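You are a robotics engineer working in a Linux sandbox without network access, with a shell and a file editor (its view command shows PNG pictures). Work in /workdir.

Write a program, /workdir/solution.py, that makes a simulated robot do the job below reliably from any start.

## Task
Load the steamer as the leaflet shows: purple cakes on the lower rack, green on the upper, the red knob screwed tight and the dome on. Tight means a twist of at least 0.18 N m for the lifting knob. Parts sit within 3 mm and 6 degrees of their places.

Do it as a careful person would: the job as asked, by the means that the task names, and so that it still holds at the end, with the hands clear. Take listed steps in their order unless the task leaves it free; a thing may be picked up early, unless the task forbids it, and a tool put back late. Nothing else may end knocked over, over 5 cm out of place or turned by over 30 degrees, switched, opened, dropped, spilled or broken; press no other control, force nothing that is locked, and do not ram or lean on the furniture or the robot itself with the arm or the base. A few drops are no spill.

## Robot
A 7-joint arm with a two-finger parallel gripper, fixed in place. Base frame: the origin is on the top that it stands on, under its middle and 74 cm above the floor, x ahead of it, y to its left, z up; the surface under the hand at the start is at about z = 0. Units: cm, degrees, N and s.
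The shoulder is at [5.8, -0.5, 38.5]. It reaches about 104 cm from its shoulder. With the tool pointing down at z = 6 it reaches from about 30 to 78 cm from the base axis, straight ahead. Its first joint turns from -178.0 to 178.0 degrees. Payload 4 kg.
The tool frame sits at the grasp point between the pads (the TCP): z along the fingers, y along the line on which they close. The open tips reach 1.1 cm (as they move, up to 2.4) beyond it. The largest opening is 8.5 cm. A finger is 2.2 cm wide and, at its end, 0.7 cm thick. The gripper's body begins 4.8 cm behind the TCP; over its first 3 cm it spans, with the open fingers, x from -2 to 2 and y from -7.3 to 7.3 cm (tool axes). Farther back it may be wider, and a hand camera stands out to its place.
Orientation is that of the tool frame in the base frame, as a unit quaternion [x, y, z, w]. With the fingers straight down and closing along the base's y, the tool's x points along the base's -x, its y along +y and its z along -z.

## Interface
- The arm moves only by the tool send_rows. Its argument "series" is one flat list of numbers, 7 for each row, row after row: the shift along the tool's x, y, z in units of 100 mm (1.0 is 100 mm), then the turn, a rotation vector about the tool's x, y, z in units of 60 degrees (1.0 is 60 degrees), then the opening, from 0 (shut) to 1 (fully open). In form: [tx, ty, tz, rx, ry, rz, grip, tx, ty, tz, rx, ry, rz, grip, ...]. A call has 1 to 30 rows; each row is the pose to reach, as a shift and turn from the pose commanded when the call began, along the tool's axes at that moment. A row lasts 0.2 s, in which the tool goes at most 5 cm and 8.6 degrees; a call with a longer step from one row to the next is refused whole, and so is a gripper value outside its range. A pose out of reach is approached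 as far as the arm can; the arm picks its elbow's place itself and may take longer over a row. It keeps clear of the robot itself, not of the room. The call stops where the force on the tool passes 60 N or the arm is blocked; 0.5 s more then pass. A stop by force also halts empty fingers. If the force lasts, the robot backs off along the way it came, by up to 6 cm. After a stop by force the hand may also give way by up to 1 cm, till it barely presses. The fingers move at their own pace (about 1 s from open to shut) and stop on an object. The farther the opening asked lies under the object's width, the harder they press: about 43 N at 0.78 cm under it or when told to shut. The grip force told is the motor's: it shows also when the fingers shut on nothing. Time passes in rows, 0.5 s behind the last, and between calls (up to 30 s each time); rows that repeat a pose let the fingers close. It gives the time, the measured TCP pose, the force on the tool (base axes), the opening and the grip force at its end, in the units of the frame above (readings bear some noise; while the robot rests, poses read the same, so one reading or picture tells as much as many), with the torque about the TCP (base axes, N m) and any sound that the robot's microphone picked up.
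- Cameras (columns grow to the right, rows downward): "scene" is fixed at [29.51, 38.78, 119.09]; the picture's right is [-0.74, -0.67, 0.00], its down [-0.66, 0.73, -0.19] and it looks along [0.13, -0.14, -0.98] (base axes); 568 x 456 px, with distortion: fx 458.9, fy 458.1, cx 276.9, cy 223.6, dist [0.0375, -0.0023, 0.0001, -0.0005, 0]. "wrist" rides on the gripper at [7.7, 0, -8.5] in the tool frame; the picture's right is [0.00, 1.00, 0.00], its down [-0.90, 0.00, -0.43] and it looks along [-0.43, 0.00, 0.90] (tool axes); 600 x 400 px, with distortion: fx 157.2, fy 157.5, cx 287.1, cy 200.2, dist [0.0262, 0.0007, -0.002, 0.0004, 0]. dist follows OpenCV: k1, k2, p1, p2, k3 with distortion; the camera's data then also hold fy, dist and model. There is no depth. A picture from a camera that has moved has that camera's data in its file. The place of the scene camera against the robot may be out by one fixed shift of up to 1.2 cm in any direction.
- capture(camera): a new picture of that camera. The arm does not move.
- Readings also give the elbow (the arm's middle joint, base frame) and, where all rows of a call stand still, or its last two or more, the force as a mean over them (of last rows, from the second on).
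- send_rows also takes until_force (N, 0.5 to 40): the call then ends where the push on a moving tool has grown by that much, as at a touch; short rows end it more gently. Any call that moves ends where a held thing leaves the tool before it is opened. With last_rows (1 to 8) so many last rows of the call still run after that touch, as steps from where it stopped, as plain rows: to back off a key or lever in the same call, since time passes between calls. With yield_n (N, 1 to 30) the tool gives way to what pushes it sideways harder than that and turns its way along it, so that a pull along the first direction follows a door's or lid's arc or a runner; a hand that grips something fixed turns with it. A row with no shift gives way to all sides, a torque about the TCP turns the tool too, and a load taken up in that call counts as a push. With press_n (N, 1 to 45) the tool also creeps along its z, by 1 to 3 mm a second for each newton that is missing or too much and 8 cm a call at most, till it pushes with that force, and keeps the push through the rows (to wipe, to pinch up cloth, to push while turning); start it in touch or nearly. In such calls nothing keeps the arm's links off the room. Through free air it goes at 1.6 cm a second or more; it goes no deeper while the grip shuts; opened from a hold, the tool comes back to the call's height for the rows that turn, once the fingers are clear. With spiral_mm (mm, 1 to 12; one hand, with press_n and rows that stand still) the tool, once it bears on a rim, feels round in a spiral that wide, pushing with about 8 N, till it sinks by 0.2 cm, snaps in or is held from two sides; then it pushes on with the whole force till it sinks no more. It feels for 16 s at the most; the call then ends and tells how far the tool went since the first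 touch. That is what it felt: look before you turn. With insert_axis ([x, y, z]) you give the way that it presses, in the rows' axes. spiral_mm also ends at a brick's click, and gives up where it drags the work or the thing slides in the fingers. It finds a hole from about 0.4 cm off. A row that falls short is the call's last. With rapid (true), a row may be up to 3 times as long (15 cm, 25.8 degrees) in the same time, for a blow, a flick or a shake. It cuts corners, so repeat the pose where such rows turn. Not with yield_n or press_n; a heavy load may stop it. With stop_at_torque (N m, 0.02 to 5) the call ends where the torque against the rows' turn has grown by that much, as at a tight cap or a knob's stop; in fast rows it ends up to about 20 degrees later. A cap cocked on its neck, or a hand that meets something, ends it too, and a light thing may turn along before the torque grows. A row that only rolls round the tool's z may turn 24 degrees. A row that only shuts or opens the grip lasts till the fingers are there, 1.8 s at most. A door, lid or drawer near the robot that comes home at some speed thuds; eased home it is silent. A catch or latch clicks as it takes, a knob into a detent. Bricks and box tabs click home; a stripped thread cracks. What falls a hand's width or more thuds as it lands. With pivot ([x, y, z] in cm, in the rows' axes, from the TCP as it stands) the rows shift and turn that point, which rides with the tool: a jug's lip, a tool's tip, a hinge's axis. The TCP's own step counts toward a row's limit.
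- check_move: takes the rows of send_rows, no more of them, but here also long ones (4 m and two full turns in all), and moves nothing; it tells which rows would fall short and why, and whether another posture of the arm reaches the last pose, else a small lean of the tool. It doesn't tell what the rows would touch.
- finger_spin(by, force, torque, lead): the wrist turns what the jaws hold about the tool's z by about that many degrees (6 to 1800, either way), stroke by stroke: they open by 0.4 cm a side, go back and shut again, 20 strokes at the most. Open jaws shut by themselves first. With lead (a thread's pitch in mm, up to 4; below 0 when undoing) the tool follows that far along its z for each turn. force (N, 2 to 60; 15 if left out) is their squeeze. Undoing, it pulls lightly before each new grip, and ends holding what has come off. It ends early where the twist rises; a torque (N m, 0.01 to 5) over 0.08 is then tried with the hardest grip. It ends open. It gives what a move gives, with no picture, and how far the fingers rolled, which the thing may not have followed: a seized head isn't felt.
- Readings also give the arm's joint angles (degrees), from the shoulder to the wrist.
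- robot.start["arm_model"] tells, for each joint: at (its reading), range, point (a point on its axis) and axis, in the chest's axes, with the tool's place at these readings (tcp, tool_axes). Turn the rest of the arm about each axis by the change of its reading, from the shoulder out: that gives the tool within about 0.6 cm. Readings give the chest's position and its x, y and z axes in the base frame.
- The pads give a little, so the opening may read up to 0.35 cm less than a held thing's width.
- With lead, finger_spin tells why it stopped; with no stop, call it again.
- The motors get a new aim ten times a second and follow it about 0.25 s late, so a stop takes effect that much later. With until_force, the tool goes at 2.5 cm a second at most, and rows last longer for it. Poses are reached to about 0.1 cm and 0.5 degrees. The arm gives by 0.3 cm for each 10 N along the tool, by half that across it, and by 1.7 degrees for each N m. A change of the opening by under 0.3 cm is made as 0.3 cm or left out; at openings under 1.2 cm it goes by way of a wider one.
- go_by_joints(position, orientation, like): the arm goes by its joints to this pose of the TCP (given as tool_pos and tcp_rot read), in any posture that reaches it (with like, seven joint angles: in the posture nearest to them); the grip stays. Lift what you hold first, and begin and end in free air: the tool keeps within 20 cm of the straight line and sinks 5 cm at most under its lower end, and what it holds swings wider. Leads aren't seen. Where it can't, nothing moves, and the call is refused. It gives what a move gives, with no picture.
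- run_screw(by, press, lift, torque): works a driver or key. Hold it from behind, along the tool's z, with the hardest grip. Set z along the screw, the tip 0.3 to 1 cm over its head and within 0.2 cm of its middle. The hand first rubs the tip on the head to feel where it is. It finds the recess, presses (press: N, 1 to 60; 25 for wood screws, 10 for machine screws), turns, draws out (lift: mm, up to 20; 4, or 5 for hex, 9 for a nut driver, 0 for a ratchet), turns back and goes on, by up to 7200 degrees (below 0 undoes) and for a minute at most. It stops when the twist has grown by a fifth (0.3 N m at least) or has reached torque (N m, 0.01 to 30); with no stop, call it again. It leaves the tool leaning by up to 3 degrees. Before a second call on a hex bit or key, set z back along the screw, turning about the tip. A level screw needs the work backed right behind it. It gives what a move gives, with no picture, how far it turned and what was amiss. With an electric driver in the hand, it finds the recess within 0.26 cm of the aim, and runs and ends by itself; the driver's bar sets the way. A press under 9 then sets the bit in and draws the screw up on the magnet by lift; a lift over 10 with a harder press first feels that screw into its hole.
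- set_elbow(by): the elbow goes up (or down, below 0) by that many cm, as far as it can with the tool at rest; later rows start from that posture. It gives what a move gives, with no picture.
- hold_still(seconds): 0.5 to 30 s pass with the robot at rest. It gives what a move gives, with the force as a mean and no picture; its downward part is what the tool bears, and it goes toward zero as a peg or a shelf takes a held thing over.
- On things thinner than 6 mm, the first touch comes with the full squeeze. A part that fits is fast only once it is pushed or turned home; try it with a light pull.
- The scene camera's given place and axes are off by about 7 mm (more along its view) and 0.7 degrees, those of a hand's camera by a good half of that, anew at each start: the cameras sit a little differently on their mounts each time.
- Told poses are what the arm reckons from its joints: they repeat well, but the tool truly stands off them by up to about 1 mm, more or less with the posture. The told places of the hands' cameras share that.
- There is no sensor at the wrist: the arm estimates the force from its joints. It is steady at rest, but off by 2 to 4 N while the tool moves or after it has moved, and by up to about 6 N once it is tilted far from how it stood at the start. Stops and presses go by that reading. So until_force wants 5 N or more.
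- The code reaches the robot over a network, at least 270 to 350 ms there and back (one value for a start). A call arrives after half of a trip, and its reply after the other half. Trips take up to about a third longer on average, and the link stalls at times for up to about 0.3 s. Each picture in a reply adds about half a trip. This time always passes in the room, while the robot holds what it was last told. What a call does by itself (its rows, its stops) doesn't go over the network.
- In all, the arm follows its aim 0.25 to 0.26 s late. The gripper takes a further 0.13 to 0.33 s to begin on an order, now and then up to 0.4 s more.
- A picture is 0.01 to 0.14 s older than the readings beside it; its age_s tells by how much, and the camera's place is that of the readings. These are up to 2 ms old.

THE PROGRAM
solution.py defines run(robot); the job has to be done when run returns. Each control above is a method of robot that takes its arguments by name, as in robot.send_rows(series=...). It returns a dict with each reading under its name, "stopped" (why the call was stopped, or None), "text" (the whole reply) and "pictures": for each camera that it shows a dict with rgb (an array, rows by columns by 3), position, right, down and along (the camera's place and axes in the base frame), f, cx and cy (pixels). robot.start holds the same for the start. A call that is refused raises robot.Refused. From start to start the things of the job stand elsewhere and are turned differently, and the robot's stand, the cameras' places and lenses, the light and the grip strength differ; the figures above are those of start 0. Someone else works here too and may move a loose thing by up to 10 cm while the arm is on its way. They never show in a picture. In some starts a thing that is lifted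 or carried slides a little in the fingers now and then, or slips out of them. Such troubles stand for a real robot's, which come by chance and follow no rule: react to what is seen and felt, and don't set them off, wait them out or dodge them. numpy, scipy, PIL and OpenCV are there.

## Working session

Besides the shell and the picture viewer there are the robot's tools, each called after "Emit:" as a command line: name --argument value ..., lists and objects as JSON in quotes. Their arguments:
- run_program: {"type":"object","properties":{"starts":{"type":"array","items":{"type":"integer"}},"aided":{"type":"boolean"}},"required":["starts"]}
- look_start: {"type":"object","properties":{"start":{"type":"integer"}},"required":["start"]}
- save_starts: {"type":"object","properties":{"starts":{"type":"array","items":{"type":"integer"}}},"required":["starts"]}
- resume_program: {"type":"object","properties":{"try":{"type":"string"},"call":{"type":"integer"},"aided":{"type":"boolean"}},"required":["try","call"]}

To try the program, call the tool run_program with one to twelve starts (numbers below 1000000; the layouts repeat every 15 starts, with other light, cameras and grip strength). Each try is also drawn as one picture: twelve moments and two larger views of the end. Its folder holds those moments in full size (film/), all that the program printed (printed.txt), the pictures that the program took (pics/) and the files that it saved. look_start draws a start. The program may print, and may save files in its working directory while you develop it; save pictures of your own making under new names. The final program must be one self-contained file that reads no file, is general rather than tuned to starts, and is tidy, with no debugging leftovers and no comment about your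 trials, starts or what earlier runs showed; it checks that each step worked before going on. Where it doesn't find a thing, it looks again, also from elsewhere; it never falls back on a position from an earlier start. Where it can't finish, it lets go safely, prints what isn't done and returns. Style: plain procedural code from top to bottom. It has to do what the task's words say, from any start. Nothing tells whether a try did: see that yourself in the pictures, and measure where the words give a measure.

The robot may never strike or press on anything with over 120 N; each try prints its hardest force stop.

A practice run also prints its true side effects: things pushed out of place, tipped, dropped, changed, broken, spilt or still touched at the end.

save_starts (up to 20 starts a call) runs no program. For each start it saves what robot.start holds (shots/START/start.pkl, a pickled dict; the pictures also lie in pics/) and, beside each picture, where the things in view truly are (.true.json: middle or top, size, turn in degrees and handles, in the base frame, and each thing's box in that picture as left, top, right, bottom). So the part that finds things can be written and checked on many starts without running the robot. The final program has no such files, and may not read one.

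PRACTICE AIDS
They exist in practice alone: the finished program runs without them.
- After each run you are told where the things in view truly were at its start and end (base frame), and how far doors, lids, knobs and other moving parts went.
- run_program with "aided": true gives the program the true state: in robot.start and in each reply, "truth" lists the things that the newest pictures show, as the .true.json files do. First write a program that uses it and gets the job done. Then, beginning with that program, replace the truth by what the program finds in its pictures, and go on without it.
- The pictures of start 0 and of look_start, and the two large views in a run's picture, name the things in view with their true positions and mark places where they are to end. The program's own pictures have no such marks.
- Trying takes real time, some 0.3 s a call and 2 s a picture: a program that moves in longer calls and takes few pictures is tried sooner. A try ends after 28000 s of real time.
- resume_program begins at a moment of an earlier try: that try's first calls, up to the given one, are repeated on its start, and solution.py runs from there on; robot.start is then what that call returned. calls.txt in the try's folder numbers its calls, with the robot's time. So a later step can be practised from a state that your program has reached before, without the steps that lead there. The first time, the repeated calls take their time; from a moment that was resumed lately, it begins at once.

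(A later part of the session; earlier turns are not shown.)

```bash
cd /workdir/dev; cat src/d_move.py src/f_loose.py
```

```text
# ---------------------------------------------------------------- room to move
# A stance of the hand is (x, y, z, face, lean).

def stance(place, z, face, lean=0.0):
    return np.array([place[0], place[1], z, face, lean], float)


def raised(hand, by):
    return hand + [0, 0, by, 0, 0]


def heading(place):
    return bearing(place[:2] - SHOULDER[:2])


def arm_posture(hand):
    """Joint angles, wrist and elbow for a stance, with the elbow on top."""
    axes = attitude(*hand[3:])
    wrist = hand[:3] - HAND * axes[:, 2]
    span = wrist - SHOULDER
    bend = np.arccos(np.clip((span @ span - UPPER_ARM ** 2 - FOREARM ** 2) / (2 * UPPER_ARM * FOREARM), -1, 1))
    lift = np.arctan2(np.hypot(*span[:2]), span[2]) - np.arctan2(FOREARM * np.sin(bend), UPPER_ARM + FOREARM * np.cos(bend))
    swing = bearing(span)
    elbow = SHOULDER + UPPER_ARM * (np.sin(lift) * toward(swing) + np.cos(lift) * UP)
    rest = Rotation.from_euler("ZY", [np.radians(swing), lift + bend]).as_matrix().T @ axes * [-1, -1, 1]
    twist = wrap(-bearing(rest[:, 2]), 180)
    rest = Rotation.from_euler("z", twist, degrees=True).as_matrix() @ rest
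    nod, roll = np.degrees(np.arctan2([rest[0, 2], -rest[1, 0]], [rest[2, 2], rest[1, 1]]))
    return np.array([swing, np.degrees(lift), 0, np.degrees(bend), twist, nod, roll]), wrist, elbow


def reachable(hand, spare=0.0):
    joints, wrist, _ = arm_posture(hand)
    return 25 + 2 * spare < np.linalg.norm(wrist - SHOULDER) < 73.2 - spare and abs(joints[5]) < 112


def hand_balls(gap):
    """The hand as balls (x, y, z, radius) in the tool frame."""
    y, tip = gap / 2, fingertip(gap)
    joint, knuckle = np.array([y + 2.55, tip - 4.8]), np.array([6.15, -8.7 + 0.33 * (WIDEST - gap)])
    finger = [(x, y + 0.38, tip - d, 0.4) for x in (-0.72, 0, 0.72) for d in (0.4, 1.0, 1.7)]
    finger += [(x, y + 0.65, tip - 2.7, 0.7) for x in (-0.5, 0.5)] + [(0, y + 1.2, tip - 3.9, 1.3)]
    finger += [(x, *link, 0.75) for x in (-0.7, 0.7) for link in np.linspace(joint, knuckle, 4)]
    finger += [(0, y / 2 + 1.9, -6.0, 2.0), (0, 4.4, -8.1, 1.2), (0, 2.2, -7.8, 2.1), (5.5, 2.8, -15, 2.5)]
    body = [(0, 0, -7.5, 2.1), (8.2, 0, -9.7, 2.0), (5.2, 0, -11, 2.0), (-4.2, 0, -10, 2.1), (5.5, 0, -15, 2.5)]
    body += [(0, 0, z, 4.1) for z in (-11.5, -15, -19, -23)] + [(0, 0, z, 5.5) for z in (-28, -32)]
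    return np.vstack([finger, np.array(finger) * [1, -1, 1, 1], body])


def outside(a, b):
    """Distance from a body, given the distances from two of its surfaces that meet at right angles."""
    return np.hypot(np.maximum(a, 0), np.maximum(b, 0)) + np.minimum(np.maximum(a, b), 0)


def block_distance(points, block):
    """Distance from a convex block given as planes (outward normal, offset)."""
    return (points @ block[:, :3].T - block[:, 3]).max(-1)


def plane(normal, point):
    return np.r_[normal, np.dot(normal, point)]


def post_distance(points, posts):
    """Distance from the nearest of some upright cylinders (x, y, radius, top)."""
    flat = points.reshape(-1, 3)
    least = np.full(len(flat), 50.0)
    for start in range(0, len(flat), 500):
        some = flat[start:start + 500]
        low, high = some.min(0) - 8, some.max(0) + 8
        near = posts[(posts[:, 3] > low[2]) & ((posts[:, :2] + posts[:, 2:3] > low[:2]) & (posts[:, :2] - posts[:, 2:3] < high[:2])).all(1)]
        side = np.hypot(some[:, :1] - near[:, 0], some[:, 1:2] - near[:, 1]) - near[:, 2]
        least[start:start + 500] = outside(side, some[:, 2:] - near[:, 3]).min(1, initial=50.0)
    return least.reshape(points.shape[:-1])


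def room_around(balls, but=None):
    """Free room round each ball (x, y, z, radius); the thing `but` is no obstacle."""
    points = balls[..., :3]
    posts = [STAND, W.clutter] + [posts_of(thing) for thing in W.things if thing is not but and thing is not W.held]
    room = post_distance(points, np.vstack(posts))
    for block in [PLATE] + W.walls:
        room = np.minimum(room, block_distance(points, block) - 0.7)
    for leaflet in W.leaflets:
        local = (points - leaflet.place) @ leaflet.axes
        room = np.minimum(room, outside(block_distance(local, LEAFLET), abs(local[..., 1]) - 21) - 0.2)
    return room - balls[..., 3]


def clearance(hands, gap, but=None, load=None):
    """Least free room round the hand and the forearm, and round the load (balls in the tool frame), per stance."""
    own = hand_balls(gap)
    local = own if load is None else np.vstack([own, load])
    balls = []
    for hand in hands:
        _, wrist, elbow = arm_posture(hand)
        forearm = np.linspace(wrist, elbow, 6)[1:]
        balls.append(np.vstack([np.c_[forearm, np.full(5, 5.5)],
                                np.c_[local[:, :3] @ attitude(*hand[3:]).T + hand[:3], local[:, 3]]]))
    balls = np.array(balls)
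    over_table = (balls[:, :5 + len(own), 2] - balls[:, :5 + len(own), 3]).min(1)
    return np.minimum(room_around(balls, but).min(1), np.where(over_table > 0.25, 50, -1))


def elbow_room(elbow):
    return room_around(np.r_[elbow, 5.5][None])[0]


def to_polar(hand):
    return np.array([apart(hand, SHOULDER), heading(hand), hand[2], wrap(hand[3] - heading(hand)), hand[4]])


def from_polar(polar):
    return stance(SHOULDER + polar[0] * toward(polar[1]), polar[2], polar[1] + polar[3], polar[4])


def effort(a, b):
    """Rows that the leg between two polar stances takes at full speed."""
    d = b - a
    length = np.linalg.norm([d[0], np.radians(d[1]) * max(a[0], b[0]), d[2]])
    return max(length / 4.7, np.hypot(d[1] + d[3], d[4]) / 8.0)


def route(start, goal, gap, load=None, but=None):
    """The lowest free way between two stances, as polar stances: up, round the base, and down.

    Where the direct way round is not free, it goes by the middle of the arm's range.
    """
    first, last = to_polar(start), to_polar(goal)
    if abs(W.reading["joint angles"][4]) < 90 and abs(first[3] - W.reading["joint angles"][6]) > 250:
        first[3] -= 360 * np.sign(first[3])
    ends = clearance([start, goal], gap, but, load)
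    for height in np.arange(max(start[2], goal[2]), max(start[2], goal[2], 38) + 1, 2.5):
        tops = [np.r_[end[:2], height, end[3:]] for end in (first, last)]
        for top in tops:
            while abs(top[0] - 45) > 1 and not reachable(from_polar(top)):
                top[0] += np.sign(45 - top[0])
        for middle in ([], [np.r_[np.clip(top[0], 38, 50), top[1:]] for top in tops]):
            legs = [first, tops[0], *middle, tops[1], last]
            hands = [from_polar(p) for a, b in zip(legs, legs[1:]) for p in np.linspace(a, b, int(2.5 * effort(a, b)) + 2)[1:]]
            need = [min(1.5, *(room - 0.4 + 0.25 * apart(hand, end) for room, end in zip(ends, (start, goal)))) for hand in hands]
            if all(reachable(hand, -0.15) for hand in hands[1:]) and (clearance(hands, gap, but, load) > need).all():
                return legs
    return None


# ---------------------------------------------------------------- moving

def tool_pose():
    return np.array(W.reading["tool_pos"], float), Rotation.from_quat(W.reading["tcp_rot"]).as_matrix()


def hand_now():
    place, axes = tool_pose()
    return stance(place, place[2], bearing(axes[:, 1]) + 90, np.degrees(np.arctan2(axes[2, 0], -axes[2, 2])))


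def note(reading):
    """Keep a reply, and notice when a held thing is gone."""
    W.reading = reading
    if W.held and (reading["finger_gap"] < W.held.width - 0.6 or reading["grip_force"] < 3):
        thing, W.held = carried(), None
        if thing.seat is not None and apart(thing.place, thing.seat) < 0.6:
            settle(thing)  # it has most likely dropped into its seat, which its step goes on to check
        elif thing not in W.stack:
            W.fallen = thing
        raise Trouble(f"the {thing.kind} slipped out of the fingers")


def rows_for(hands):
    place, axes = tool_pose()
    series = []
    for hand in hands:
        turn = Rotation.from_matrix(axes.T @ attitude(*hand[3:])).as_rotvec(degrees=True)
        series += [*((hand[:3] - place) @ axes / 10), *(turn / 60), W.opening / WIDEST]
    return [float(value) for value in series]


def shift(goal, step=2.5, guard=None):
    """A straight move. With a guard (N) it ends at a touch; tells whether it did."""
    while True:
        start = hand_now()
        change = np.r_[goal[:3] - start[:3], wrap(goal[3:] - start[3:])]
        count = int(max(np.linalg.norm(change[:3]) / step, np.hypot(*change[3:]) / 6)) + 1
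        hands = [start + change * (k + 1) / count for k in range(min(count, 30))]
        note(W.robot.send_rows(series=rows_for(hands), **({"until_force": guard} if guard else {})))
        if W.reading["stopped"] and guard:
            return True
        if W.reading["stopped"] or np.linalg.norm(hand_now()[:3] - hands[-1][:3]) > 0.8:
            raise Trouble("a move was cut short")
        if count <= 30:
            return False


def raise_elbow(slack):
    """Bring the elbow back on top when the arm has let it wander sideways."""
    for _ in range(2):
        if np.linalg.norm(arm_posture(hand_now())[2] - W.reading["elbow"]) < slack:
            return
        note(W.robot.set_elbow(by=20))
    if elbow_room(W.reading["elbow"]) < min(3, elbow_room(arm_posture(hand_now())[2]) - 6):
        raise Trouble("the elbow is too near to something")


def sweep(a, b):
    """One leg of a route, in parts that start and stop softly.

    The parts are short where the elbow has little room, and where a nearly straight wrist makes it wander.
    """
    postures = [arm_posture(from_polar(polar)) for polar in np.linspace(a, b, 9)]
    wary = any(abs(joints[5]) < 25 or elbow_room(elbow) < 14 for joints, _, elbow in postures)
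    rows = effort(a, b) * (2.0 if W.held else 1.3)
    parts = int(max(rows / 28, abs(b[3] - a[3]) / 100, abs(b[3] + b[1] - a[3] - a[1]) / 140, wary * effort(a, b) / 2.5)) + 1
    time = np.linspace(0, 1, int(rows / parts) + 3)[1:]
    for part in range(parts):
        shares = (part + time - np.sin(2 * np.pi * time) * 0.045) / parts
        hands = [from_polar(a + (b - a) * share) for share in shares]
        note(W.robot.send_rows(series=rows_for(hands)))
        if W.reading["stopped"] or np.linalg.norm(hand_now()[:3] - hands[-1][:3]) > 1.0:
            raise Trouble("a move was cut short")
        raise_elbow(6 if wary else 7)


def way_to(goal, but=None):
    return route(hand_now(), goal, max(W.opening, W.reading["finger_gap"]), W.held and W.held.load, but)


def follow(goal, but=None):
    legs = way_to(goal, but)
    if legs is None:
        raise Trouble("there is no free way for the hand")
    for a, b in zip(legs, legs[1:]):
        if effort(a, b) > 0.08:
            sweep(a, b)


def wrist_flipped():
    return not W.held and abs(W.reading["joint angles"][4]) > 100


def unflip_wrist():
    """Bring the wrist back to its usual posture, high over the table where there is most room."""
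    now = to_polar(hand_now())
    goals = [from_polar([54, angle, 37, 0, 38]) for angle in range(-90, 91, 15)]
    goal = max(goals, key=lambda goal: min(clearance([goal], WIDEST)[0], 9) - abs(heading(goal) - now[1]) / 30)
    follow(from_polar([44, heading(goal), 33, *now[3:]]))
    note(W.robot.go_by_joints(position=goal[:3].tolist(), orientation=Rotation.from_matrix(attitude(*goal[3:])).as_quat().tolist(),
                              like=arm_posture(goal)[0].tolist()))


def travel(goal, but=None):
    """Go to a stance by a free way; an upright hand arrives with the wrist in its usual posture."""
    follow(goal, but)
    if abs(goal[4]) < 5 and wrist_flipped():
        unflip_wrist()
        follow(goal, but)


def set_fingers(opening):
    W.opening = opening
    note(W.robot.send_rows(series=[0.0] * 6 + [opening / WIDEST]))


def hand_view(picture):
    """A view from the hand camera, with the fingers and the robot's stand marked as hiding what is behind."""
    view = make_view(picture, W.tint)
    view.on_hand, view.hand = True, hand_now()
    place, axes = tool_pose()
    y, tip = W.reading["finger_gap"] / 2, fingertip(W.reading["finger_gap"])
    pad = [(x, y + dy, tip - dz) for x in (-1.1, 1.1) for dy, dz in ((0, 0), (0.75, 0), (0, 3.8), (1.4, 3.0))]
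    links = [(x, *yz) for x in (-1.9, 1.9) for yz in ((y + 0.3, tip - 3.0), (y + 3.0, tip - 4.6), (7.0, -8.5), (0.5, -7.0))]
    palm = [(x, side, z) for x in (-2, 2.2) for side in (-1, 3.5) for z in (-5.6, -9)]
    hide(view, np.array([(x, y, z) for x in (-9, 12) for y in (-12, 22.5) for z in (7, 10)]), 4)
    for part in (pad, links, palm):
        for side in (1, -1):
            hide(view, np.array(part) * [1, side, 1] @ axes.T + place, 2 if W.mount.any() else 12)
    return view


def look():
    return hand_view(W.robot.capture(camera="wrist")["pictures"]["wrist"])


# ---------------------------------------------------------------- fallen things

def likeliest_place(views, thing, half):
    """The place near a thing, at any height, where the views look most as if one of its kind stood; and its score."""
    found = []
    for z in np.arange(-1.5, ROD, 0.75):
        grid = level_grid(thing.place, half, 0.4) + z * UP
        score = evidence(views, thing.kind, grid)
        if "cake" in thing.kind:  # upside down it is a pale disc in a thin ring of its colour
            ring = spot_score(views, grid, thing.kind.split()[0], 2.2, 2.5, 3.2, 4.0, 1.0)
            score = np.maximum(score, np.minimum(6 * ring, spot_score(views, grid, "grey", 3.8, 1.5, 3.0, 3.8, 1.0)))
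        if z > 2:  # it has to rest on something
            score *= room_around(np.dstack([grid, 0 * score]), thing) < radius_of(thing.kind)
        found += peaks(score * (1 - 0.01 * np.linalg.norm(grid - thing.place, axis=-1)), grid, 1, radius_of(thing.kind))
    return max(found, key=lambda peak: peak[1])


def fit_any_way(views, thing):
    """The best of the fits that begin with the thing tipped to all sides, as far as its kind can lie."""
    tilts = {"rack": (0, 15), "dome": (0, 15), "spacer": (0, 30, 80)}.get(thing.kind, (0, 25, 70, 105, 180))
    height, spread = SPOTS[thing.kind][0][1], (1, 1, 1, 15, 15, 15)
    rough = []
    for yaw in yaw_of(thing) + np.arange(0, 72 if thing.kind == "rack" else 1, 18):
        for tilt in tilts:
            for side in range(0, 360, 30) if tilt % 180 else [0]:
                axes = Rotation.from_rotvec(tilt * toward(side), degrees=True).as_matrix() @ turned(yaw)
                guess = copy_of(thing, place=thing.place + height * (UP - axes[:, 2]), axes=axes)
                rough.append(fit(views, guess, spread, (8, 5, 3)))
    for found in rough:
        found.quality *= body_points(found)[:, 2].min() > -0.5
    return best_of(fit(views, guess, spread) for guess in sorted(rough, key=lambda guess: guess.quality)[-5:])


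def find_fallen(thing):
    """Find where and how a thing lies, from high up and then from close by; tells whether it is near where it fell."""
    others = [body_points(other) for other in W.things
              if other is not thing and (thing.kind == "rack" or other.kind not in ("pan", "rack"))]
    stand_on_table(thing)
    views = []
    for half, height in [(24, 22), (8, 13)] if radius_of(thing.kind) < 3 else [(12, 31)]:
        views += without(views_round(thing, [(turn, -1, max(thing.place[2], 0) + height) for turn in (-110, 0, 110)]), others)
        if not views:
            return False
        thing.place, score = likeliest_place(views, thing, half)
        dbg("fallen", thing.kind, len(views), thing.place, score)
        if score < 0.3:
            return False
    found = fit_any_way(views, thing)
    dbg("fallen fit", len(views), found.place, tilt_of(found), bearing(found.axes[:, 2]), found.quality)
    thing.place, thing.axes = found.place, found.axes
    return found.quality > 0.5


def clear_hand():
    """Lift the hand out of the work, and put down what it holds."""
    if not W.held:
        set_fingers(min(max(W.opening, W.reading["finger_gap"] + 1), WIDEST))
    lifts = [raised(hand_now(), by) for by in np.linspace(max(2, 18 - hand_now()[2]), 0, 12)]
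    shift(next((hand for hand in lifts if reachable(hand, 0.3)), lifts[-2]), 1.0, guard=12)
    if W.held:
        set_down()
    if wrist_flipped():
        unflip_wrist()


def recover(thing):
    """See that a fallen thing stands in its seat or on the table; tells whether it was found."""
    for _ in range(4):
        set_fingers(GRIPS[thing.kind][3])
        if not find_fallen(thing):
            break
        if tilt_of(thing) < 5 and thing.seat is not None and np.linalg.norm(thing.place - thing.seat) < 0.3:
            settle(thing)
            return True
        if tilt_of(thing) < 5 and thing.place[2] < 0.35:
            stand_on_table(thing)
            return True
        hand = choose_grasp(thing)
        travel(raised(hand, 5), thing)
        grip(thing, hand)
        clear_hand()
    W.doubted.append(copy_of(thing))
    return False
```

```bash
cd /workdir/dev; cat src/g_job.py src/z_run.py
```

```text
# ---------------------------------------------------------------- the steamer

def racks():
    return [thing for thing in W.stack if thing.kind == "rack"]


def settle(thing):
    """Take a thing to be in its seat."""
    thing.place, thing.axes = thing.seat, turned(yaw_of(thing))
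    W.stack.append(thing)
    if "cake" in thing.kind:
        racks()[-1].cakes += 1


def unsettle():
    """Take the last thing to be out of its seat again; gives it."""
    if "cake" in W.stack[-1].kind:
        racks()[-1].cakes -= 1
    return W.stack.pop()


def astray(why):
    """The last thing is not in its seat, so it has to be looked for."""
    W.fallen = unsettle()
    raise Trouble(why)


def past_held(view):
    """A view with the held thing marked as hiding what is behind."""
    return without([view], [body_points(carried())] if W.held else [])[0]


def handle_yaw(views, pan):
    """The yaw, within a quarter turn of the pan's present one, at which its dark handles show."""
    yaws = yaw_of(pan) + np.arange(-90, 90, 2)
    pads = np.array([(x, y, 3.6) for x in (-11.7, -11.1, 11.1, 11.7) for y in np.linspace(-2, 2, 9)])
    points = np.array([pan.place + pads @ turned(yaw).T for yaw in yaws])
    return yaws[(colour_share(views, "black", points)[0] - colour_share(views, "table", points)[0]).mean(1).argmax()]


def measure_pan():
    """Measure the pan from all round; what is in it goes with it."""
    pan = W.stack[0]
    for _ in range(3):
        before = copy_of(pan)
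        high = [body_points(thing) for thing in W.stack[1:] if thing.place[2] > 8]
        views = views_round(pan, [(turn, -6 if high else 4, 19.5 if high else 18.5) for turn in (-130, -45, 45, 130)])
        rims = without(views, high)
        found = fit(rims, pan, (1, 1, 0, 0, 0, 0), (8, 6, 4))
        found = fit(rims, new_thing("pan", found.place, handle_yaw(rims, found)), (1, 1, 0, 0, 0, 3))
        dbg("pan", len(views), found.place, yaw_of(found), found.quality)
        if found.quality > 0.5:
            pan.place, pan.axes = found.place, found.axes
        elif not high:
            relocate(pan, views[-2:])
        turn = pan.axes @ before.axes.T
        for thing in W.stack[1:]:
            thing.place, thing.axes = pan.place + turn @ (thing.place - before.place), turn @ thing.axes
        if found.quality > 0.5:
            return
    raise Trouble("the pan cannot be measured")


def inspect(face):
    """Look into the steamer, and make sure of its place and of its top rack's yaw; gives the view."""
    pan, held = W.stack[0], W.held
    top = racks()[-1] if racks() else pan
    back = max(7.5, radius_of(held.kind) + 4) if held else 7.5
    for first in (True, False):
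        hand = viewpoint(pan.place, face, back, ROD + 1.8 + (held.grip_place[2] if held else 2.4), sorted(FACES, key=abs))
        if hand is None:
            raise Trouble("there is no room to look into the steamer")
        travel(hand)
        view = past_held(look())
        turns = (0, -6, 6) if first or top is pan or top.cakes else range(-36, 36, 6)
        found = best_of(fit([view], copy_of(top, axes=turned(turn) @ top.axes), (0.2, 0.2, 0, 0, 0, 3)) for turn in turns)
        top.quality = found.quality
        dbg("inspect", top.kind, found.place, found.place - top.place, tilt_of(found), wrap(yaw_of(found) - yaw_of(pan), 72) * (top is not pan), found.quality)
        if found.quality > 0.3 and apart(found.place, pan.place) < 0.3:
            if top is not pan:
                top.axes = found.axes
            break
        if first:
            measure_pan()
    return view


def room_at_hole(index, face):
    """The room that the hand has to go down to a hole of the top rack and open there."""
    column = [stance(seat_of(index), seat_of(index)[2] + rise, face) for rise in (3.9, 6, 8, 11)]
    return clearance(column, 5.6).min() if reachable(column[0], 0.5) else -1


def over_rod(face, z):
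    """Bring the held thing over the rod, where its seat is at a height."""
    inspect(face)
    W.held.seat = at(W.stack[0].place, z)
    travel(holding(at(W.stack[0].place, ROD + 1.8), face))
    trust_grip()
    shift(holding(at(W.stack[0].place, ROD + 0.7), face), 0.5)


def feel_for_hole(width):
    note(W.robot.send_rows(series=rows_for([hand_now()] * 2), press_n=6, spiral_mm=width))


def slide_on_rod(face, z):
    """Thread the held thing on the rod, feeling for the bore where it catches, and lower it toward its seat's height.

    It goes no lower than keeps the gripper's body off the rod's top.
    """
    over_rod(face, z)
    low = max(z + 0.1, ROD - 4.7 - W.held.grip_place[2])
    for _ in range(5):
        touched = carried().place[2] > ROD - 2 and lower_to(ROD - 2.2, 0.2) or lower_to(low, 0.6)
        if not touched or carried().place[2] < low + 0.4:
            return
        feel_for_hole(4 if carried().place[2] > ROD - 0.6 else 2)
        if carried().place[2] < low + 0.4:
            return
    raise Trouble(f"the {W.held.kind} does not go on the rod")


def leave(opening):
    """Let go of the held thing, which has reached its seat, and lift the hand out of the steamer."""
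    thing, W.held = carried(), None
    settle(thing)
    set_fingers(opening)
    shift(stance(hand_now(), max(ROD + 4.2, hand_now()[2] + 4), *hand_now()[3:]), 1.5)


def load_spacer(z):
    pan = W.stack[0]
    if W.stack[-1].kind != "spacer":
        take("spacer")
        slide_on_rod(heading(pan.place), z)
        leave(3.2)
    view = inspect(heading(pan.place))
    dark = colour_share([view], "black", W.stack[-1].place + circle(0.85, 3.1, 24)[None])[0].mean()
    dbg("spacer dark", dark)
    if dark < 0.4:
        astray("the spacer is not in its seat")


def turn_due(rack):
    """The turn that would bring a rack to the yaw that it is to have in the pan."""
    return wrap(yaw_of(W.stack[0]) + rack.pan_yaw - yaw_of(rack), 72)


def turn_rack():
    """Turn the rack, held on the rod, to its yaw."""
    for _ in range(3):
        check_grip()
        off = turn_due(carried())
        if abs(off) < 0.7:
            return
        shift(hand_now() + [0, 0, 0, off, 0])


def true_rack():
    """Make sure that the top rack has its yaw; if not, turn it by its hub."""
    pan, rack = W.stack[0], racks()[-1]
    seat = at(pan.place, rack.place[2])
    for _ in range(3):
        if abs(turn_due(rack)) < 1.7:
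            return
        face = heading(seat) + wrap(yaw_of(rack) - heading(seat), 45)
        hand = stance(seat, max(seat[2] + 3.4, ROD - 4.7), face)
        set_fingers(3.2)
        travel(stance(hand, ROD + 4.2, face))
        grip(rack, hand)
        try:
            turn_rack()
        finally:
            rack.place, rack.axes, W.held = seat, turned(yaw_of(carried() if W.held else rack)), None
        set_fingers(3.2)
        shift(stance(hand_now(), ROD + 4.2, *hand_now()[3:]), 1.5)
        inspect(face)
    raise Trouble("the rack does not stay as it is turned")


def load_rack(z, yaw):
    pan = W.stack[0]
    if W.stack[-1].kind != "rack":
        rack = take("rack")
        rack.pan_yaw = yaw
        trust_grip()
        face = heading(pan.place)
        slide_on_rod(face + wrap(yaw_of(pan) + yaw - held_yaw() - face, 72), z)
        turn_rack()
        leave(3.2)
    inspect(hand_now()[3])
    if W.stack[-1].quality < 0.25:
        astray("the rack is not in its seat")
    true_rack()


def seat_of(index, turn=0.0):
    """The place of a cake in a hole of the top rack, were that turned by so much."""
    rack = racks()[-1]
    return rack.place + turned(turn) @ rack.axes @ (HOLES[index] - SUNK * UP)


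def seat_cake(index, face):
    """Lower the held cake into a hole from above it, with its strip along the pan's handles.

    The rack turns freely on the rod and follows the cup, so the aim lies toward where the hole belongs.
    """
    W.held.seat = seat = seat_of(index, np.clip(turn_due(racks()[-1]), -1.3, 1.3))
    shift(holding(seat + 4.5 * UP, face))
    trust_grip()
    face += wrap(yaw_of(W.stack[0]) - yaw_of(carried()), 180)
    if room_at_hole(index, face) < 0:
        raise Trouble("the cake has turned in the fingers")
    shift(holding(seat + 2.2 * UP, face))
    if lower_to(seat[2] + 0.4, 0.3) and carried().place[2] > seat[2] + 0.8:
        raise Trouble("the cake does not go into its hole")
    leave(5.6)


def load_cake(kind, index):
    pan, rack = W.stack[0], racks()[-1]
    faces = heading(pan.place) + np.arange(-160, 161, 2)
    faces = faces[np.convolve([room_at_hole(index, face) > 0.1 for face in faces], np.ones(5), "same") > 4.5]

    def faces_for(yaw):
        """The free faces that turn a cake, held with this yaw, along the pan's handles; the easiest first."""
        return sorted(faces[abs(wrap(yaw_of(pan) - yaw - faces, 180)) <= 1], key=lambda face: abs(face - heading(pan.place)))

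    if rack.cakes == index:
        take(kind, lambda yaw: bool(faces_for(yaw)))
        face = faces_for(held_yaw())[0]
        inspect(face)
        W.held.seat = seat_of(index)
        travel(holding(at(seat_of(index), ROD + 1.8), face))
        seat_cake(index, face)
    for limit in (4, 4.5, 5):
        cake, view = W.stack[-1], inspect(hand_now()[3])
        found = fit_cake(view, copy_of(cake, place=seat_of(index)), (0.3, 0.3, 0.1, 0, 0, 5))
        off = wrap(yaw_of(found) + turn_due(rack) - yaw_of(pan), 180)
        dbg("seated", found.place - seat_of(index), off, found.quality)
        shown = colour_share([view], kind.split()[0], seat_of(index) + circle(1.5, 3.3, 24)[None])[0].mean()
        dbg("shown", shown)
        if found.quality + 0.2 * shown < 0.4 or apart(found.place, seat_of(index)) > 0.3:
            astray("the cake does not sit in its hole")
        true_rack()
        if abs(off) < limit:
            return
        face = min(faces, key=lambda face: abs(wrap(face - hand_now()[3])))
        cake.place, cake.axes = seat_of(index), turned(yaw_of(pan) + off - turn_due(rack))
        hand = raised(grasp_stance(cake, face, 0), 0.45)
        set_fingers(5.6)
        travel(stance(hand, ROD + 4.2, face))
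        grip(cake, hand)
        unsettle()
        shift(raised(hand, 2), 0.5)
        seat_cake(index, face)
    raise Trouble("the cake does not stay as it is turned")


def holds_fast():
    """Pull lightly on the held thing; tells whether it stays where it is."""
    low = hand_now()[2]
    for _ in range(6):
        note(W.robot.send_rows(series=rows_for([raised(hand_now(), 0.15)] * 2)))
        dbg("pull", hand_now()[2] - low, W.reading["contact_force"])
        if hand_now()[2] > low + 0.16 or W.reading["contact_force"][2] < -5.5:
            break
    return hand_now()[2] <= low + 0.16


def start_thread():
    """Set the held knob on the rod and give it a part of a turn, till a light pull shows that the thread has it."""
    for width in (0, 3, 4):
        if not lower_to(ROD - 1.2, 0.1):
            break
        if width:
            feel_for_hole(width)
        start = hand_now()
        dbg("knob at", carried().place)
        note(W.robot.send_rows(series=rows_for([start - [0, 0, 0, turn, 0] for turn in range(5, 41, 5)]), press_n=5))
        if holds_fast():
            return
        shift(raised(start, 0.4))
    raise Trouble("the knob does not find the thread")


def spin_knob():
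    """Turn the knob down its thread, two turns at most; tells whether the twist rose to the one asked for."""
    if W.reading["finger_gap"] > 2:
        note(W.robot.finger_spin(by=720, force=15, torque=0.33, lead=1.25))
        W.opening = W.reading["finger_gap"]
    return "twist" in (W.reading["stopped"] or "")


def measure_knob(face):
    """Measure the knob on the rod."""
    knob, view = W.stack[-1], inspect(face)
    found = best_of(fit([view], new_thing("knob", at(W.stack[0].place, z)), (0.2, 0.2, 0.4, 0, 0, 0)) for z in (NECK, ROD - 0.2))
    dbg("knob seated", found.place - at(W.stack[0].place, NECK), found.quality)
    if found.quality < 0.5:
        astray("the knob is not on the rod")
    knob.place, knob.axes = found.place, found.axes


def screw_knob():
    face, opening = heading(W.stack[0].place) - 20, GRIPS["knob"][3]
    if W.stack[-1].kind != "knob":
        take("knob")
        over_rod(face, NECK)
        start_thread()
        W.stack.append(let_go(opening))
    else:
        set_fingers(opening)
        measure_knob(face)
        travel(raised(grasp_stance(W.stack[-1], face - 40, 0), 4))
    shift(grasp_stance(W.stack[-1], face - 40, 0), 0.5, guard=10)
    tight = any(spin_knob() for _ in range(5)) and spin_knob()
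    set_fingers(opening)
    shift(raised(hand_now(), 4), 1.0)
    measure_knob(face)
    if not tight or W.stack[-1].place[2] > NECK + 0.4:
        raise Trouble("the knob is not screwed tight")


def seat_dome(face):
    """Lower the held dome, from over the pan, on to the ledge inside its rim."""
    pan = W.stack[0]
    W.held.seat = at(pan.place, 3.4)
    for _ in range(3):
        trust_grip()
        shift(holding(at(pan.place, carried().place[2] - 0.8), face))
        if carried().place[2] > 6:
            lower_to(5.5, 1.0)
        if lower_to(3.0, 0.2) and carried().place[2] > 3.9:
            feel_for_hole(5)
        dbg("dome at", carried().place)
        if carried().place[2] < 3.9:
            return leave(GRIPS["dome"][3])
        shift(raised(hand_now(), 3), 1.0)
    raise Trouble("the dome does not go into the pan")


def put_dome():
    pan = W.stack[0]
    face = heading(pan.place)
    if W.stack[-1].kind != "dome":
        take("dome")
        travel(holding(at(pan.place, 16.8), face))
        seat_dome(face)
    dome = W.stack[-1]
    set_fingers(GRIPS["dome"][3])
    travel(raised(grasp_stance(dome, face, 0), 5))
    found = fit([look()], dome, (0.3, 0.3, 0.3, 2, 2, 0))
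    dbg("dome seated", found.place - dome.place, tilt_of(found), found.quality)
    if found.quality < 0.3 or np.linalg.norm(found.place - dome.place) > 0.5 or tilt_of(found) > 2:
        astray("the dome does not sit in the pan")


# ---------------------------------------------------------------- the job

def find_steamer():
    """Survey the table, calibrate the hand camera and measure the pan."""
    views = search_table()
    calibrate()
    if "pan" in take_stock(views):
        raise Trouble("no pan is to be seen")
    W.stack = [W.things[0]]
    measure_pan()


def persist(step, *details):
    """Do a step; after trouble, clear the hand, find out how things stand and go on with the step."""
    for attempt in range(7):
        try:
            if attempt:
                all_known = bool(W.held)
                clear_hand()
                if W.fallen:
                    all_known, W.fallen = recover(W.fallen), None
                if not all_known:
                    set_fingers(WIDEST)
                    search_table()
            return step(*details)
        except (Trouble, W.robot.Refused) as trouble:
            print(f"Trouble: {trouble}.")
            dbg("TROUBLE", trouble)
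    raise Trouble("a step failed again and again")


def give_up():
    """Leave the hand empty and clear; a thing that has no free spot is lowered till it rests, and let go there."""
    for _ in range(2):
        try:
            return clear_hand()
        except (Trouble, W.robot.Refused):
            if W.held:
                lower_to(0, 0.5)
                let_go(GRIPS[W.held.kind][3])


def run(robot):
    start = robot.start
    W.robot, W.reading, W.opening, W.held, W.fallen = robot, start, WIDEST, None, None
    W.mount, W.clutter = np.zeros(6), np.zeros((0, 4))
    W.things, W.stack, W.doubted, W.leaflets = [], [], [], []
    scene, wrist = start["pictures"]["scene"], start["pictures"]["wrist"]
    W.tint = table_tint(wrist["rgb"][:220])
    W.views = [make_view(scene, table_tint(scene["rgb"])), hand_view(wrist)]
    find_walls(W.views)
    shift(stance(hand_now(), 31, *hand_now()[3:]))

    steps = [("finding the steamer", find_steamer)]
    for level, kind, z, yaw in (("lower", "purple cake", 1.6, 0), ("upper", "green cake", 7.0, 36)):
        steps += [(f"{level} spacer", load_spacer, z), (f"{level} rack", load_rack, z + 3.1, yaw)]
        steps += [(f"{kind} {index + 1}", load_cake, kind, index) for index in range(5)]
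    steps += [("red knob", screw_knob), ("dome", put_dome)]
    try:
        while steps:
            persist(*steps[0][1:])
            steps.pop(0)
        print("The steamer is loaded.")
    except Trouble as trouble:
        print(f"Stopped: {trouble}. Not done: {', '.join(step[0] for step in steps)}.")
        give_up()
```

```bash
cd /workdir/dev; cat t1.py t5.py dbg.py inj.py ctx.sh sum.py ed.py; ls ../runs | tail -30
```

```text
from r1 import *
W.held=None
def crop(v,c,h,size=300):
    u=project(v,np.array(c,float)).astype(int)
    im=cv2.copyMakeBorder(v.rgb,300,300,300,300,0)[u[1]+300-h:u[1]+300+h,u[0]+300-h:u[0]+300+h,::-1];return cv2.resize(im,(size,size),interpolation=cv2.INTER_CUBIC).copy()
def fallen(r,k=None):
    L=open(r.d+'/trace.txt').read().split('\n');out=[];cur=[]
    for l in L:
        if 'views_round>look capture' in l and 'find_fallen' in l: cur.append(int(l.split()[0]))
        if l.startswith('fallen TRUTH'): out.append((cur,l));cur=[]
    return out
if __name__=='__main__':
    ims=[]
    r=R2('027_start35');ims+=[crop(r.view(n),(55.1,9.1,6),70) for n in (213,)]
    for run,k,c in (('027_start35',5,(46.8,23.8,1.9)),('027_start31',0,(45.3,-10.5,1.9)),('027_start33',2,(70.3,-14.1,2.2)),('027_start30',2,(51.3,18.2,1.2)),('027_start27',1,(41.3,-2.9,2.2))):
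        r=R2(run);F=fallen(r);
        k=[i for i,f in enumerate(F) if str(c[0]) in f[1]][-1 if '27' in run[4:] else 0];print(run,F[k])
        ims+=[crop(r.view(n),c,45) for n in F[k][0]]
    sheet(ims,6)
from t1 import *
import re
exec(open('dbg.py').read().split('def _plain')[1].join(['def _plain','']))
_pk=pickle
def state(run,call=None):
    d=glob.glob(f'/workdir/runs/{run}*')[0];S=pickle.load(open(d+'/states.pkl','rb'));_restore(S[call or max(S)]);return d
if __name__=='__main__':
    state('028_start38')
    for t in W.things: print(t.kind,t.place,t in W.stack)
    print([(l.place,yaw_of(l)) for l in W.leaflets]);print(W.table);print(W.walls)
    c=W.clutter;print(c[np.hypot(c[:,0]-21.8,c[:,1]+33.8)<14])


# ---- development logging
import pickle as _pk, time as _tm, traceback as _tb
np.set_printoptions(precision=2, suppress=True, linewidth=170)
_run = run
_log = open('trace.txt', 'w')
def dbg(*a): print(*a, file=_log, flush=True)
class _Spy:
    def __init__(s, r): s.r = r; s.start = r.start; s.Refused = r.Refused; s.n = 0; s.pics = {}
    def __getattr__(s, name):
        def f(**kw):
            s.n += 1
            who = '>'.join(fr.name for fr in _tb.extract_stack()[:-1] if 'solution' in fr.filename and fr.name not in ('run', '<module>'))
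            try: r = getattr(s.r, name)(**kw)
            except s.r.Refused as e:
                dbg(s.n, who, name, 'REFUSED', e, kw); raise
            if name == 'capture':
                s.pics[s.n] = dict(pic={k: v for k, v in r['pictures'][kw['camera']].items() if k != 'rgb'}, reading={k: v for k, v in W.reading.items() if k not in ('pictures', 'truth')}, mount=W.mount.copy(), truth=r.get('truth'), who=who, tint=W.tint)
                dbg(s.n, who, 'capture')
                if W.held and r.get('truth'):
                    T = r['truth']['things'] if isinstance(r['truth'], dict) else r['truth']; p, R = tool_pose()
                    t = min(T, key=lambda t: np.linalg.norm(np.array(t['centre']) - p))
                    dbg('     TRUTH held', t['name'], (np.array(t['centre']) - p) @ R, 'tilt', t['tilt'], 'yaw', round(wrap(t['yaw'] - hand_now()[3])))
            elif name == 'check_move': dbg(s.n, who, 'check', r['text'][:200].replace('\n', '|'))
            else:
                old = W.reading; W.reading = r; h = hand_now(); W.reading = old
                extra = [l[:110] for l in r['text'].split('\n') if l.split(':')[0] not in ('clock', 'tool_pos', 'tcp_rot', 'contact_force', 'torque', 'finger_gap', 'grip_force', 'joint angles', 'elbow', 'chest position', 'chest axes', "joints allow a turn about the tool's z of", 'mean force', 'truth')]
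                dbg(s.n, who, name if name != 'send_rows' else len(kw['series']) // 7, {k: round(v, 2) for k, v in kw.items() if isinstance(v, (int, float))} or '', 't%.0f' % r['clock'], h, np.round(r['joint angles']).astype(int), 'F', r['contact_force'], r['finger_gap'], r['grip_force'], extra or '')
            return r
        return f
def run(robot):
    spy = _Spy(robot); t = _tm.process_time()
    try: _run(spy)
    finally:
        _pk.dump(dict(pics=spy.pics, start={k: v for k, v in robot.start.items()}), open('log.pkl', 'wb')); dbg('cpu', _tm.process_time() - t)
_states = {}
_persist = persist
def persist(step, *details):
    _states[W.robot.n] = _pk.dumps(_plain({k: v for k, v in vars(W).items() if k not in ('robot', 'reading', 'views')}))
    dbg('STEP', W.robot.n, step.__name__, *details)
    _pk.dump(_states, open('states.pkl', 'wb'))
    return _persist(step, *details)
def _plain(d):
    ids = {}
    def go(x):
        if isinstance(x, Record):
            if id(x) not in ids: ids[id(x)] = {'__rec__': 1, **{k: go(v) for k, v in vars(x).items()}}
            return ids[id(x)]
        return [go(y) for y in x] if isinstance(x, list) else x
    return {k: go(v) for k, v in d.items()}
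def _restore(blob):
    ids = {}
    def go(x):
        if isinstance(x, dict) and '__rec__' in x:
            if id(x) not in ids: ids[id(x)] = Record(**{k: go(v) for k, v in x.items() if k != '__rec__'})
            return ids[id(x)]
        return [go(y) for y in x] if isinstance(x, list) else x
    vars(W).update({k: go(v) for k, v in _pk.loads(blob).items()})


# ---- fault injection (practice only). steps: 1 spacer 2 rack 3-7 purple 8 spacer 9 rack 10-14 green 15 knob 16 dome
_PLANS = {
 54.34: {1: 'tip', 2: 'carry', 4: 'carry', 15: 'carry'},
 54.14: {1: 'view', 3: 'tip', 9: 'rod', 16: 'carry'},
 54.25: {4: 'carry', 9: 'view', 15: 'tip'},
 48.0: {2: 'rod', 5: 'carry', 8: 'view', 16: 'seat'},
 47.48: {3: 'carry', 6: 'carry', 8: 'rod', 15: 'view'},
 41.66: {1: 'carry', 6: 'tip', 10: 'carry', 16: 'carry'},
 40.54: {4: 'carry', 7: 'carry', 11: 'carry', 15: 'tip'},
 38.0: {3: 'carry', 5: 'carry', 12: 'carry', 15: 'carry'},
}
_state = dict(step=-1, plan=None, plans={})
_persist2 = persist
def persist(step, *details):
    _state['step'] += 1; _state['plan'] = _state['plans'].get(_state['step'])
    return _persist2(step, *details)
def _send(s, **kw):
    who = '>'.join(fr.name for fr in _tb.extract_stack()[:-1] if 'solution' in fr.filename)
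    n, plan = len(kw['series']) // 7, _state['plan']
    send = _Spy.__getattr__(s, 'send_rows')
    if not plan or not W.held or 'take' in who: return send(**kw)
    rows, k, h = np.array(kw['series']).reshape(-1, 7), None, hand_now()
    if plan == 'carry' and 'sweep' in who and n >= 8 and h[2] > 12: k = int(0.4 * n)
    if plan == 'view' and 'sweep' in who and 'inspect' not in who and 'put_dome' not in who: k = 0
    if plan == 'pan' and 'seat_dome' in who: k = 0
    if plan == 'seat' and 'seat_dome' in who and carried().place[2] < 6: k = 0
    if plan == 'rod' and 'lower_to' in who and carried().place[2] < 13.3: k = 0
    if plan == 'rod' and 'start_thread' in who and 'lower_to' not in who: k = 0
    if plan == 'hole' and 'seat_cake' in who: k = 0
    if plan == 'tip' and 'sweep' in who:
        for z in (8, 10, 12, 15, 18):
            for lean in (70, -60):
                way = [stance(h, z, h[3], l) for l in np.linspace(0, lean, 11)]
                if k is None and all(reachable(w, 1) for w in way) and clearance(way, 6).min() > 1 and abs(z - h[2]) < 9:
                    rows = np.array(rows_for([stance(h, (z + h[2]) / 2, h[3], 0)] + way + way[-1:] * 2)).reshape(-1, 7); k = 13; n = 14
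    if k is None: return send(**kw)
    if k == 0: rows = np.zeros((1, 7))
    rows[k:, 6] = min((W.held.width + 1.0) / WIDEST, 1); rows = rows[:k + 5]; rows = np.vstack([rows] + [rows[-1:]] * max(0, k + 5 - len(rows)))
    _state['plan'] = None; dbg('INJECT', plan, W.held.kind, who[-60:]); print('INJECT', plan, W.held.kind)
    r = send(series=rows[:30].ravel().tolist())
    if plan == 'tip':
        old = W.reading; W.reading = r; g = hand_now(); W.opening = (W.held.width + 1.0); thing = carried(); W.reading = r
        send(series=rows_for([raised(g, 2), raised(g, 4)] + [stance(g, g[2] + 4, g[3], l) for l in np.linspace(g[4], 0, 11)]))
        r = send(series=[0.] * 6 + [W.opening / WIDEST])
    return r
_Spy.send_rows = _send
_run2 = run
def run(robot):
    _state['plans'] = _PLANS.get(robot.start['tool_pos'][0], {})
    _run2(robot)
_find_fallen = find_fallen
def find_fallen(thing):
    ok = _find_fallen(thing)
    t = W.robot.capture(camera='wrist').get('truth') or []; T = t['things'] if isinstance(t, dict) else t
    T = [x for x in T if thing.kind.split()[0] in x['name']]
    if T:
        x = min(T, key=lambda x: apart(x['centre'], thing.place)); dbg('fallen TRUTH', x['name'], x['centre'], 'tilt', x['tilt'], 'yaw', x['yaw'])
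    return ok
#!/bin/bash
# ctx.sh run k before after [width]: trace round the k-th trouble
f=$(ls -d /workdir/runs/$1* | head -1)/trace.txt
n=$(grep -n "TROUBLE" $f | sed -n "$2p" | cut -d: -f1)
sed -n "$((n-$3)),$((n+$4))p" $f | sed -E -e 's/\[[-0-9 ]*\] F/F/' -e 's/([0-9]\.[0-9]{2})[0-9]+/\1/g' -e 's/persist>//g' -e 's/travel>follow>sweep/go/' -e 's/the force on the tool changed.*/touch/' | tr -s ' ' | cut -c1-${5:-200}
import sys,glob,re,pickle,numpy as np
def wrap(a,p): return (a+p/2)%p-p/2
for d in sorted(glob.glob(f'/workdir/runs/{sys.argv[1]}*')):
    T=open(d+'/trace.txt').read();print('==',d.split('/')[-1],re.findall(r'^cpu (\d+)',T,re.M))
    num=lambda l:[float(x) for x in re.findall(r'-?\d+\.\d*(?:e-?\d+)?',l)]
    L=T.split('\n');g=lambda p:[num(l) for l in L if l.startswith(p)]
    print(' dark',np.round(sum(g('spacer dark'),[]),2),'knob',[np.round(x[2],2).item() for x in g('knob at')],[np.round(x,2).tolist() for x in g('knob seated')],'dome',[np.round(x[2],2).item() for x in g('dome at')],[np.round(x,2).tolist() for x in g('dome seated')])
    S=np.array(g('seated'))
    if len(S): print(' seated n',len(S),'max xy %.2f yaw %.1f minq %.2f'%(np.hypot(S[:,0],S[:,1]).max(),abs(S[:,3]).max(),S[:,4].min()),end=';')
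    I=np.array(g('inspect'))
    if len(I): print(' inspect max off %.2f minq %.2f'%(np.hypot(I[:,3],I[:,4]).max(),I[:,-1].min()),'yaw %.1f'%abs(wrap(I[:,-2],36)).max(),end=';')
    M=np.array(g('measure'));print(' measure n',len(M),'minq %.2f'%M[:,-1].min() if len(M) else '',end=';')
    G=np.array(g('grip'));print(' grip max %.2f minq %.2f'%(np.linalg.norm(G[:,3:6],axis=1).max(),G[:,-1].min()) if len(G) else '','spirals',T.count('spiral_mm'),'pan',len(g('pan ')),'calib',len(g('calibrate')),'setdown',len(re.findall('set_down>let_go',T)),'true_rack',len(re.findall('true_rack>grip>set_f',T)))
    F=[(np.linalg.norm(num(m.group(1))),l) for l in L for m in [re.search(r' F \[(.*?)\]',l)] if m]
    for f,l in sorted(F,reverse=True)[:2]:
        if f>8: print('  F %.0f'%f,l[:70])
    for l in L:
        if 'TROUBLE' in l or 'REFUSED' in l: print('  ',l[:150])
    P=pickle.load(open(d+'/log.pkl','rb'))['pics'];th=lambda t:[] if t is None else (t['things'] if isinstance(t,dict) else t)
    A=[t for p in P.values() for t in th(p['truth'])];pan=[t for t in A if 'pan' in t['name']]
    if not A: continue
    pl=g('pan ')[-1];c=np.array(pan[-1]['centre'][:2] if pan else pl[:2]);py=pan[-1]['yaw'] if pan else pl[3];last={}
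    for t in A:
        x=np.array(t['centre'][:2])-c;z=t['centre'][2]
        if np.hypot(*x)<7 and z<14 and not ('purple' in t['name'] and z>8) and 'pan' not in t['name']:
            a=(np.degrees(np.arctan2(x[1],x[0]))-py-90);k=round(a/36)%10 if 'cake' in t['name'] else 0
            if 'cake' in t['name']: x=x-5.6*np.array([np.cos(np.radians(py+90+36*k)),np.sin(np.radians(py+90+36*k))])
            last[t['name'][:6],k,z>8]='%s%d z%.1f d%.1f%s%s'%(t['name'].split()[-1 if 'cake' not in t['name'] else 0][:4],k,z,np.hypot(*x),' y%.0f'%wrap(t['yaw']-py,180 if 'cake' in t['name'] else 36) if 'cake' in t['name'] or 'rack' in t['name'] else '',' t%d'%t['tilt'] if t['tilt'] else '')
    print('  ',' | '.join(last[k] for k in sorted(last)))
def sub(f,a,b):
    f='/workdir/dev/src/'+f;s=open(f).read(); assert s.count(a)==1,(f,a,s.count(a)); open(f,'w').write(s.replace(a,b))
def between(f,a,b,new):
    f='/workdir/dev/src/'+f;s=open(f).read();i=s.index(a);j=s.index(b,i+1) if b else len(s);open(f,'w').write(s[:i]+new+s[j:])
023_start34
023_start35
023_start37
024_start26
025_start27
026_start27
027_start21
027_start26
027_start27
027_start28
027_start29
027_start30
027_start31
027_start32
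027_start33
027_start34
027_start35
027_start37
028_start26
028_start27
028_start30
028_start31
028_start33
028_start34
028_start35
028_start37
028_start38
028_start39
028_start40
028_start41
```

```bash
cd /workdir/dev; cat r1.py; ./ctx.sh 028_start38 1 22 12 220; grep -E "^(STEP|TROUBLE)" ../runs/028_start38/trace.txt | head -30
```

```text
from off import *
class R2(Run):
    def __init__(s,d):
        s.d=d=glob.glob(f'/workdir/runs/{d}*')[0];s.pics=pickle.load(open(d+'/log.pkl','rb'))['pics']
        files=sorted(glob.glob(d+'/pics/*wrist.png'),key=lambda f:int(os.path.basename(f).split('_')[0]))
        files=files[len(files)-len(s.pics):];s.file=dict(zip(s.pics,files))
if __name__=='__main__':
    r=R2('026');W.held=None;ims=[]
    for kind,a,b,c,p in (('spacer',14,26,43,(42.8,-2.5,2.2)),('knob',115,128,145,(40.1,-14.3,1.4)),('spacer',177,188,213,(39,12.4,1)),('green',329,343,360,(47.5,-9.9,2.9)),('rack',374,386,401,(46.1,10.5,4.1))):
        ns=[n for n in r.pics if a<n<=c and n!=b];print(kind,ns)
        for n in ns[:1]+ns[-3:]:
            v=r.view(n);u=project(v,np.array(p)).astype(int);h=50 if kind!='rack' else 110
            im=cv2.copyMakeBorder(v.rgb,200,200,200,200,0)[u[1]+200-h:u[1]+200+h,u[0]+200-h:u[0]+200+h,::-1];ims.append(cv2.resize(im,(240,240),interpolation=cv2.INTER_CUBIC))
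    sheet(ims,4)
 TRUTH held purple cake cup [0.07 0.04 1.53] tilt 0 yaw 175
inspect rack [ 37.04 -17.96 4.7 ] [0.03 0.01 0. ] 2.56e-06 0.24 0.55
258 load_cake>go>_send 7 t508 [ 38.79 -23.25 18.61 269.84 -0.08] F [-0.7, 1.2, 0.3] 4.67 19.4 
259 load_cake>seat_cake>shift>_send 3 t510 [ 38.78 -23.31 11.35 269.84 0.24] F [-0.3, 1.4, 0.0] 4.67 19.5 
260 load_cake>seat_cake>trust_grip>check_grip>look capture
 TRUTH held purple cake cup [-0.02 -0.02 1.45] tilt 0 yaw 175
grip purple cake [0. 0. 3.47] [-0.18 0.03 0.07] 0.33 -5.27 0.86
261 load_cake>seat_cake>shift>_send 2 t511 [ 38.86 -23.31 9.02 -83.84 0.08] F [-0.1, 0.6, 0.3] 4.67 19.7 
262 load_cake>seat_cake>lower_to>shift>_send 7 {'until_force': 6} t514 [ 38.84 -23.29 7.2 -83.84 0.16] F [0.9, 0.3, 0.5] 4.67 19.4 
263 load_cake>seat_cake>leave>set_fingers>_send 1 t515 [ 38.85 -23.3 7.18 -83.84 0.16] F [1.0, 0.6, 1.1] 5.59 0.1 
264 load_cake>seat_cake>leave>shift>_send 7 t518 [ 38.86 -23.3 17.62 -83.84 0.16] F [-1.3, 0.3, 0.6] 5.59 0.0 
265 load_cake>inspect>go>_send 5 t520 [ 36.21 -10.48 17.48 -83.84 0.16] F [0.1, 0.2, 1.0] 5.59 0.0 
266 load_cake>inspect>look capture
inspect rack [ 37.02 -18.02 4.7 ] [ 0.01 -0.05 0. ] 2.69e-06 0.12 0.56
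seated [-0.01 -0.1 -0.06] -0.00 0.94
shown 1.0
STEP 266 load_spacer 7.0
267 load_spacer>take>pick>set_fingers>_send 1 t523 [ 36.19 -10.52 17.55 -83.84 0.09] F [0.6, 0.3, 0.8] 4.0 0.1 
268 load_spacer>take>pick>go>_send 10 t526 [ 21.72 -33.85 17.5 -65.25 -0.15] F [-0.4, 1.4, 0.8] 4.0 0.1 
269 load_spacer>take>pick>go>_send 4 t527 [ 21.78 -33.78 8.54 -64.84 -0.04] F [0.0, -1.2, 1.1] 4.0 0.1 
270 load_spacer>take>pick>look capture
measure spacer [ 35.68 -29.6 0. ] [ 35.93 -28.87 0. ] 0.33
TROUBLE there is no room to grip the spacer
271 clear_hand>set_fingers>_send 1 t531 [ 21.79 -33.84 8.56 -64.84 0.12] F [-0.1, -1.1, 1.2] 5.0 0.1 
272 clear_hand>shift>_send 10 {'until_force': 12} t536 [ 21.86 -33.85 18.03 -64.84 0.12] F [-0.8, 1.1, 0.4] 5.0 0.0 
273 set_fingers>_send 1 t538 [ 21.86 -33.86 18.03 -64.84 0.12] F [-0.8, 0.9, 0.4] 8.52 0.1 
274 search_table>survey>go>_send 5 t540 [ 21.85 -33.83 31.04 -64.84 0.28] F [0.4, 0.7, 0.2] 8.52 0.0 
275 search_table>survey>go>_send 24 t545 [22.32 28.51 31.25 59.99 -9.93] F [0.6, -0.2, 1.1] 8.52 0.0 
276 search_table>survey>go>raise_elbow set_elbow {'by': 20} t547 [22.34 28.5 31.28 59.83 -9.72] F [0.0, -0.1, 1.9] 8.52 0.2 ['out of reach, approached as far as the arm can: row 1']
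277 search_table>survey>look capture
278 search_table>survey>go>_send 6 t550 [ 34.67 16.59 31.25 30.38 -10.33] F [-0.3, 0.6, 1.0] 8.52 0.1 
279 search_table>survey>look capture
280 search_table>survey>go>_send 6 t553 [38.92 -0.02 31.23 -0.03 -9.76] F [0.8, 0.2, 0.9] 8.52 0.0 
281 search_table>survey>look capture
282 search_table>survey>go>_send 6 t556 [ 34.49 -16.44 31.26 -30.26 -10.13] F [-0.6, 0.3, 0.0] 8.52 0.0 
STEP 1 find_steamer
STEP 91 load_spacer 1.6
STEP 113 load_rack 4.7 0
STEP 145 load_cake purple cake 0
STEP 183 load_cake purple cake 1
STEP 204 load_cake purple cake 2
STEP 225 load_cake purple cake 3
STEP 245 load_cake purple cake 4
STEP 266 load_spacer 7.0
TROUBLE there is no room to grip the spacer
TROUBLE there is no room to grip the spacer
TROUBLE there is no room to grip the spacer
TROUBLE there is no room to grip the spacer
TROUBLE there is no room to grip the spacer
TROUBLE there is no room to grip the spacer
TROUBLE there is no room to grip the spacer
```

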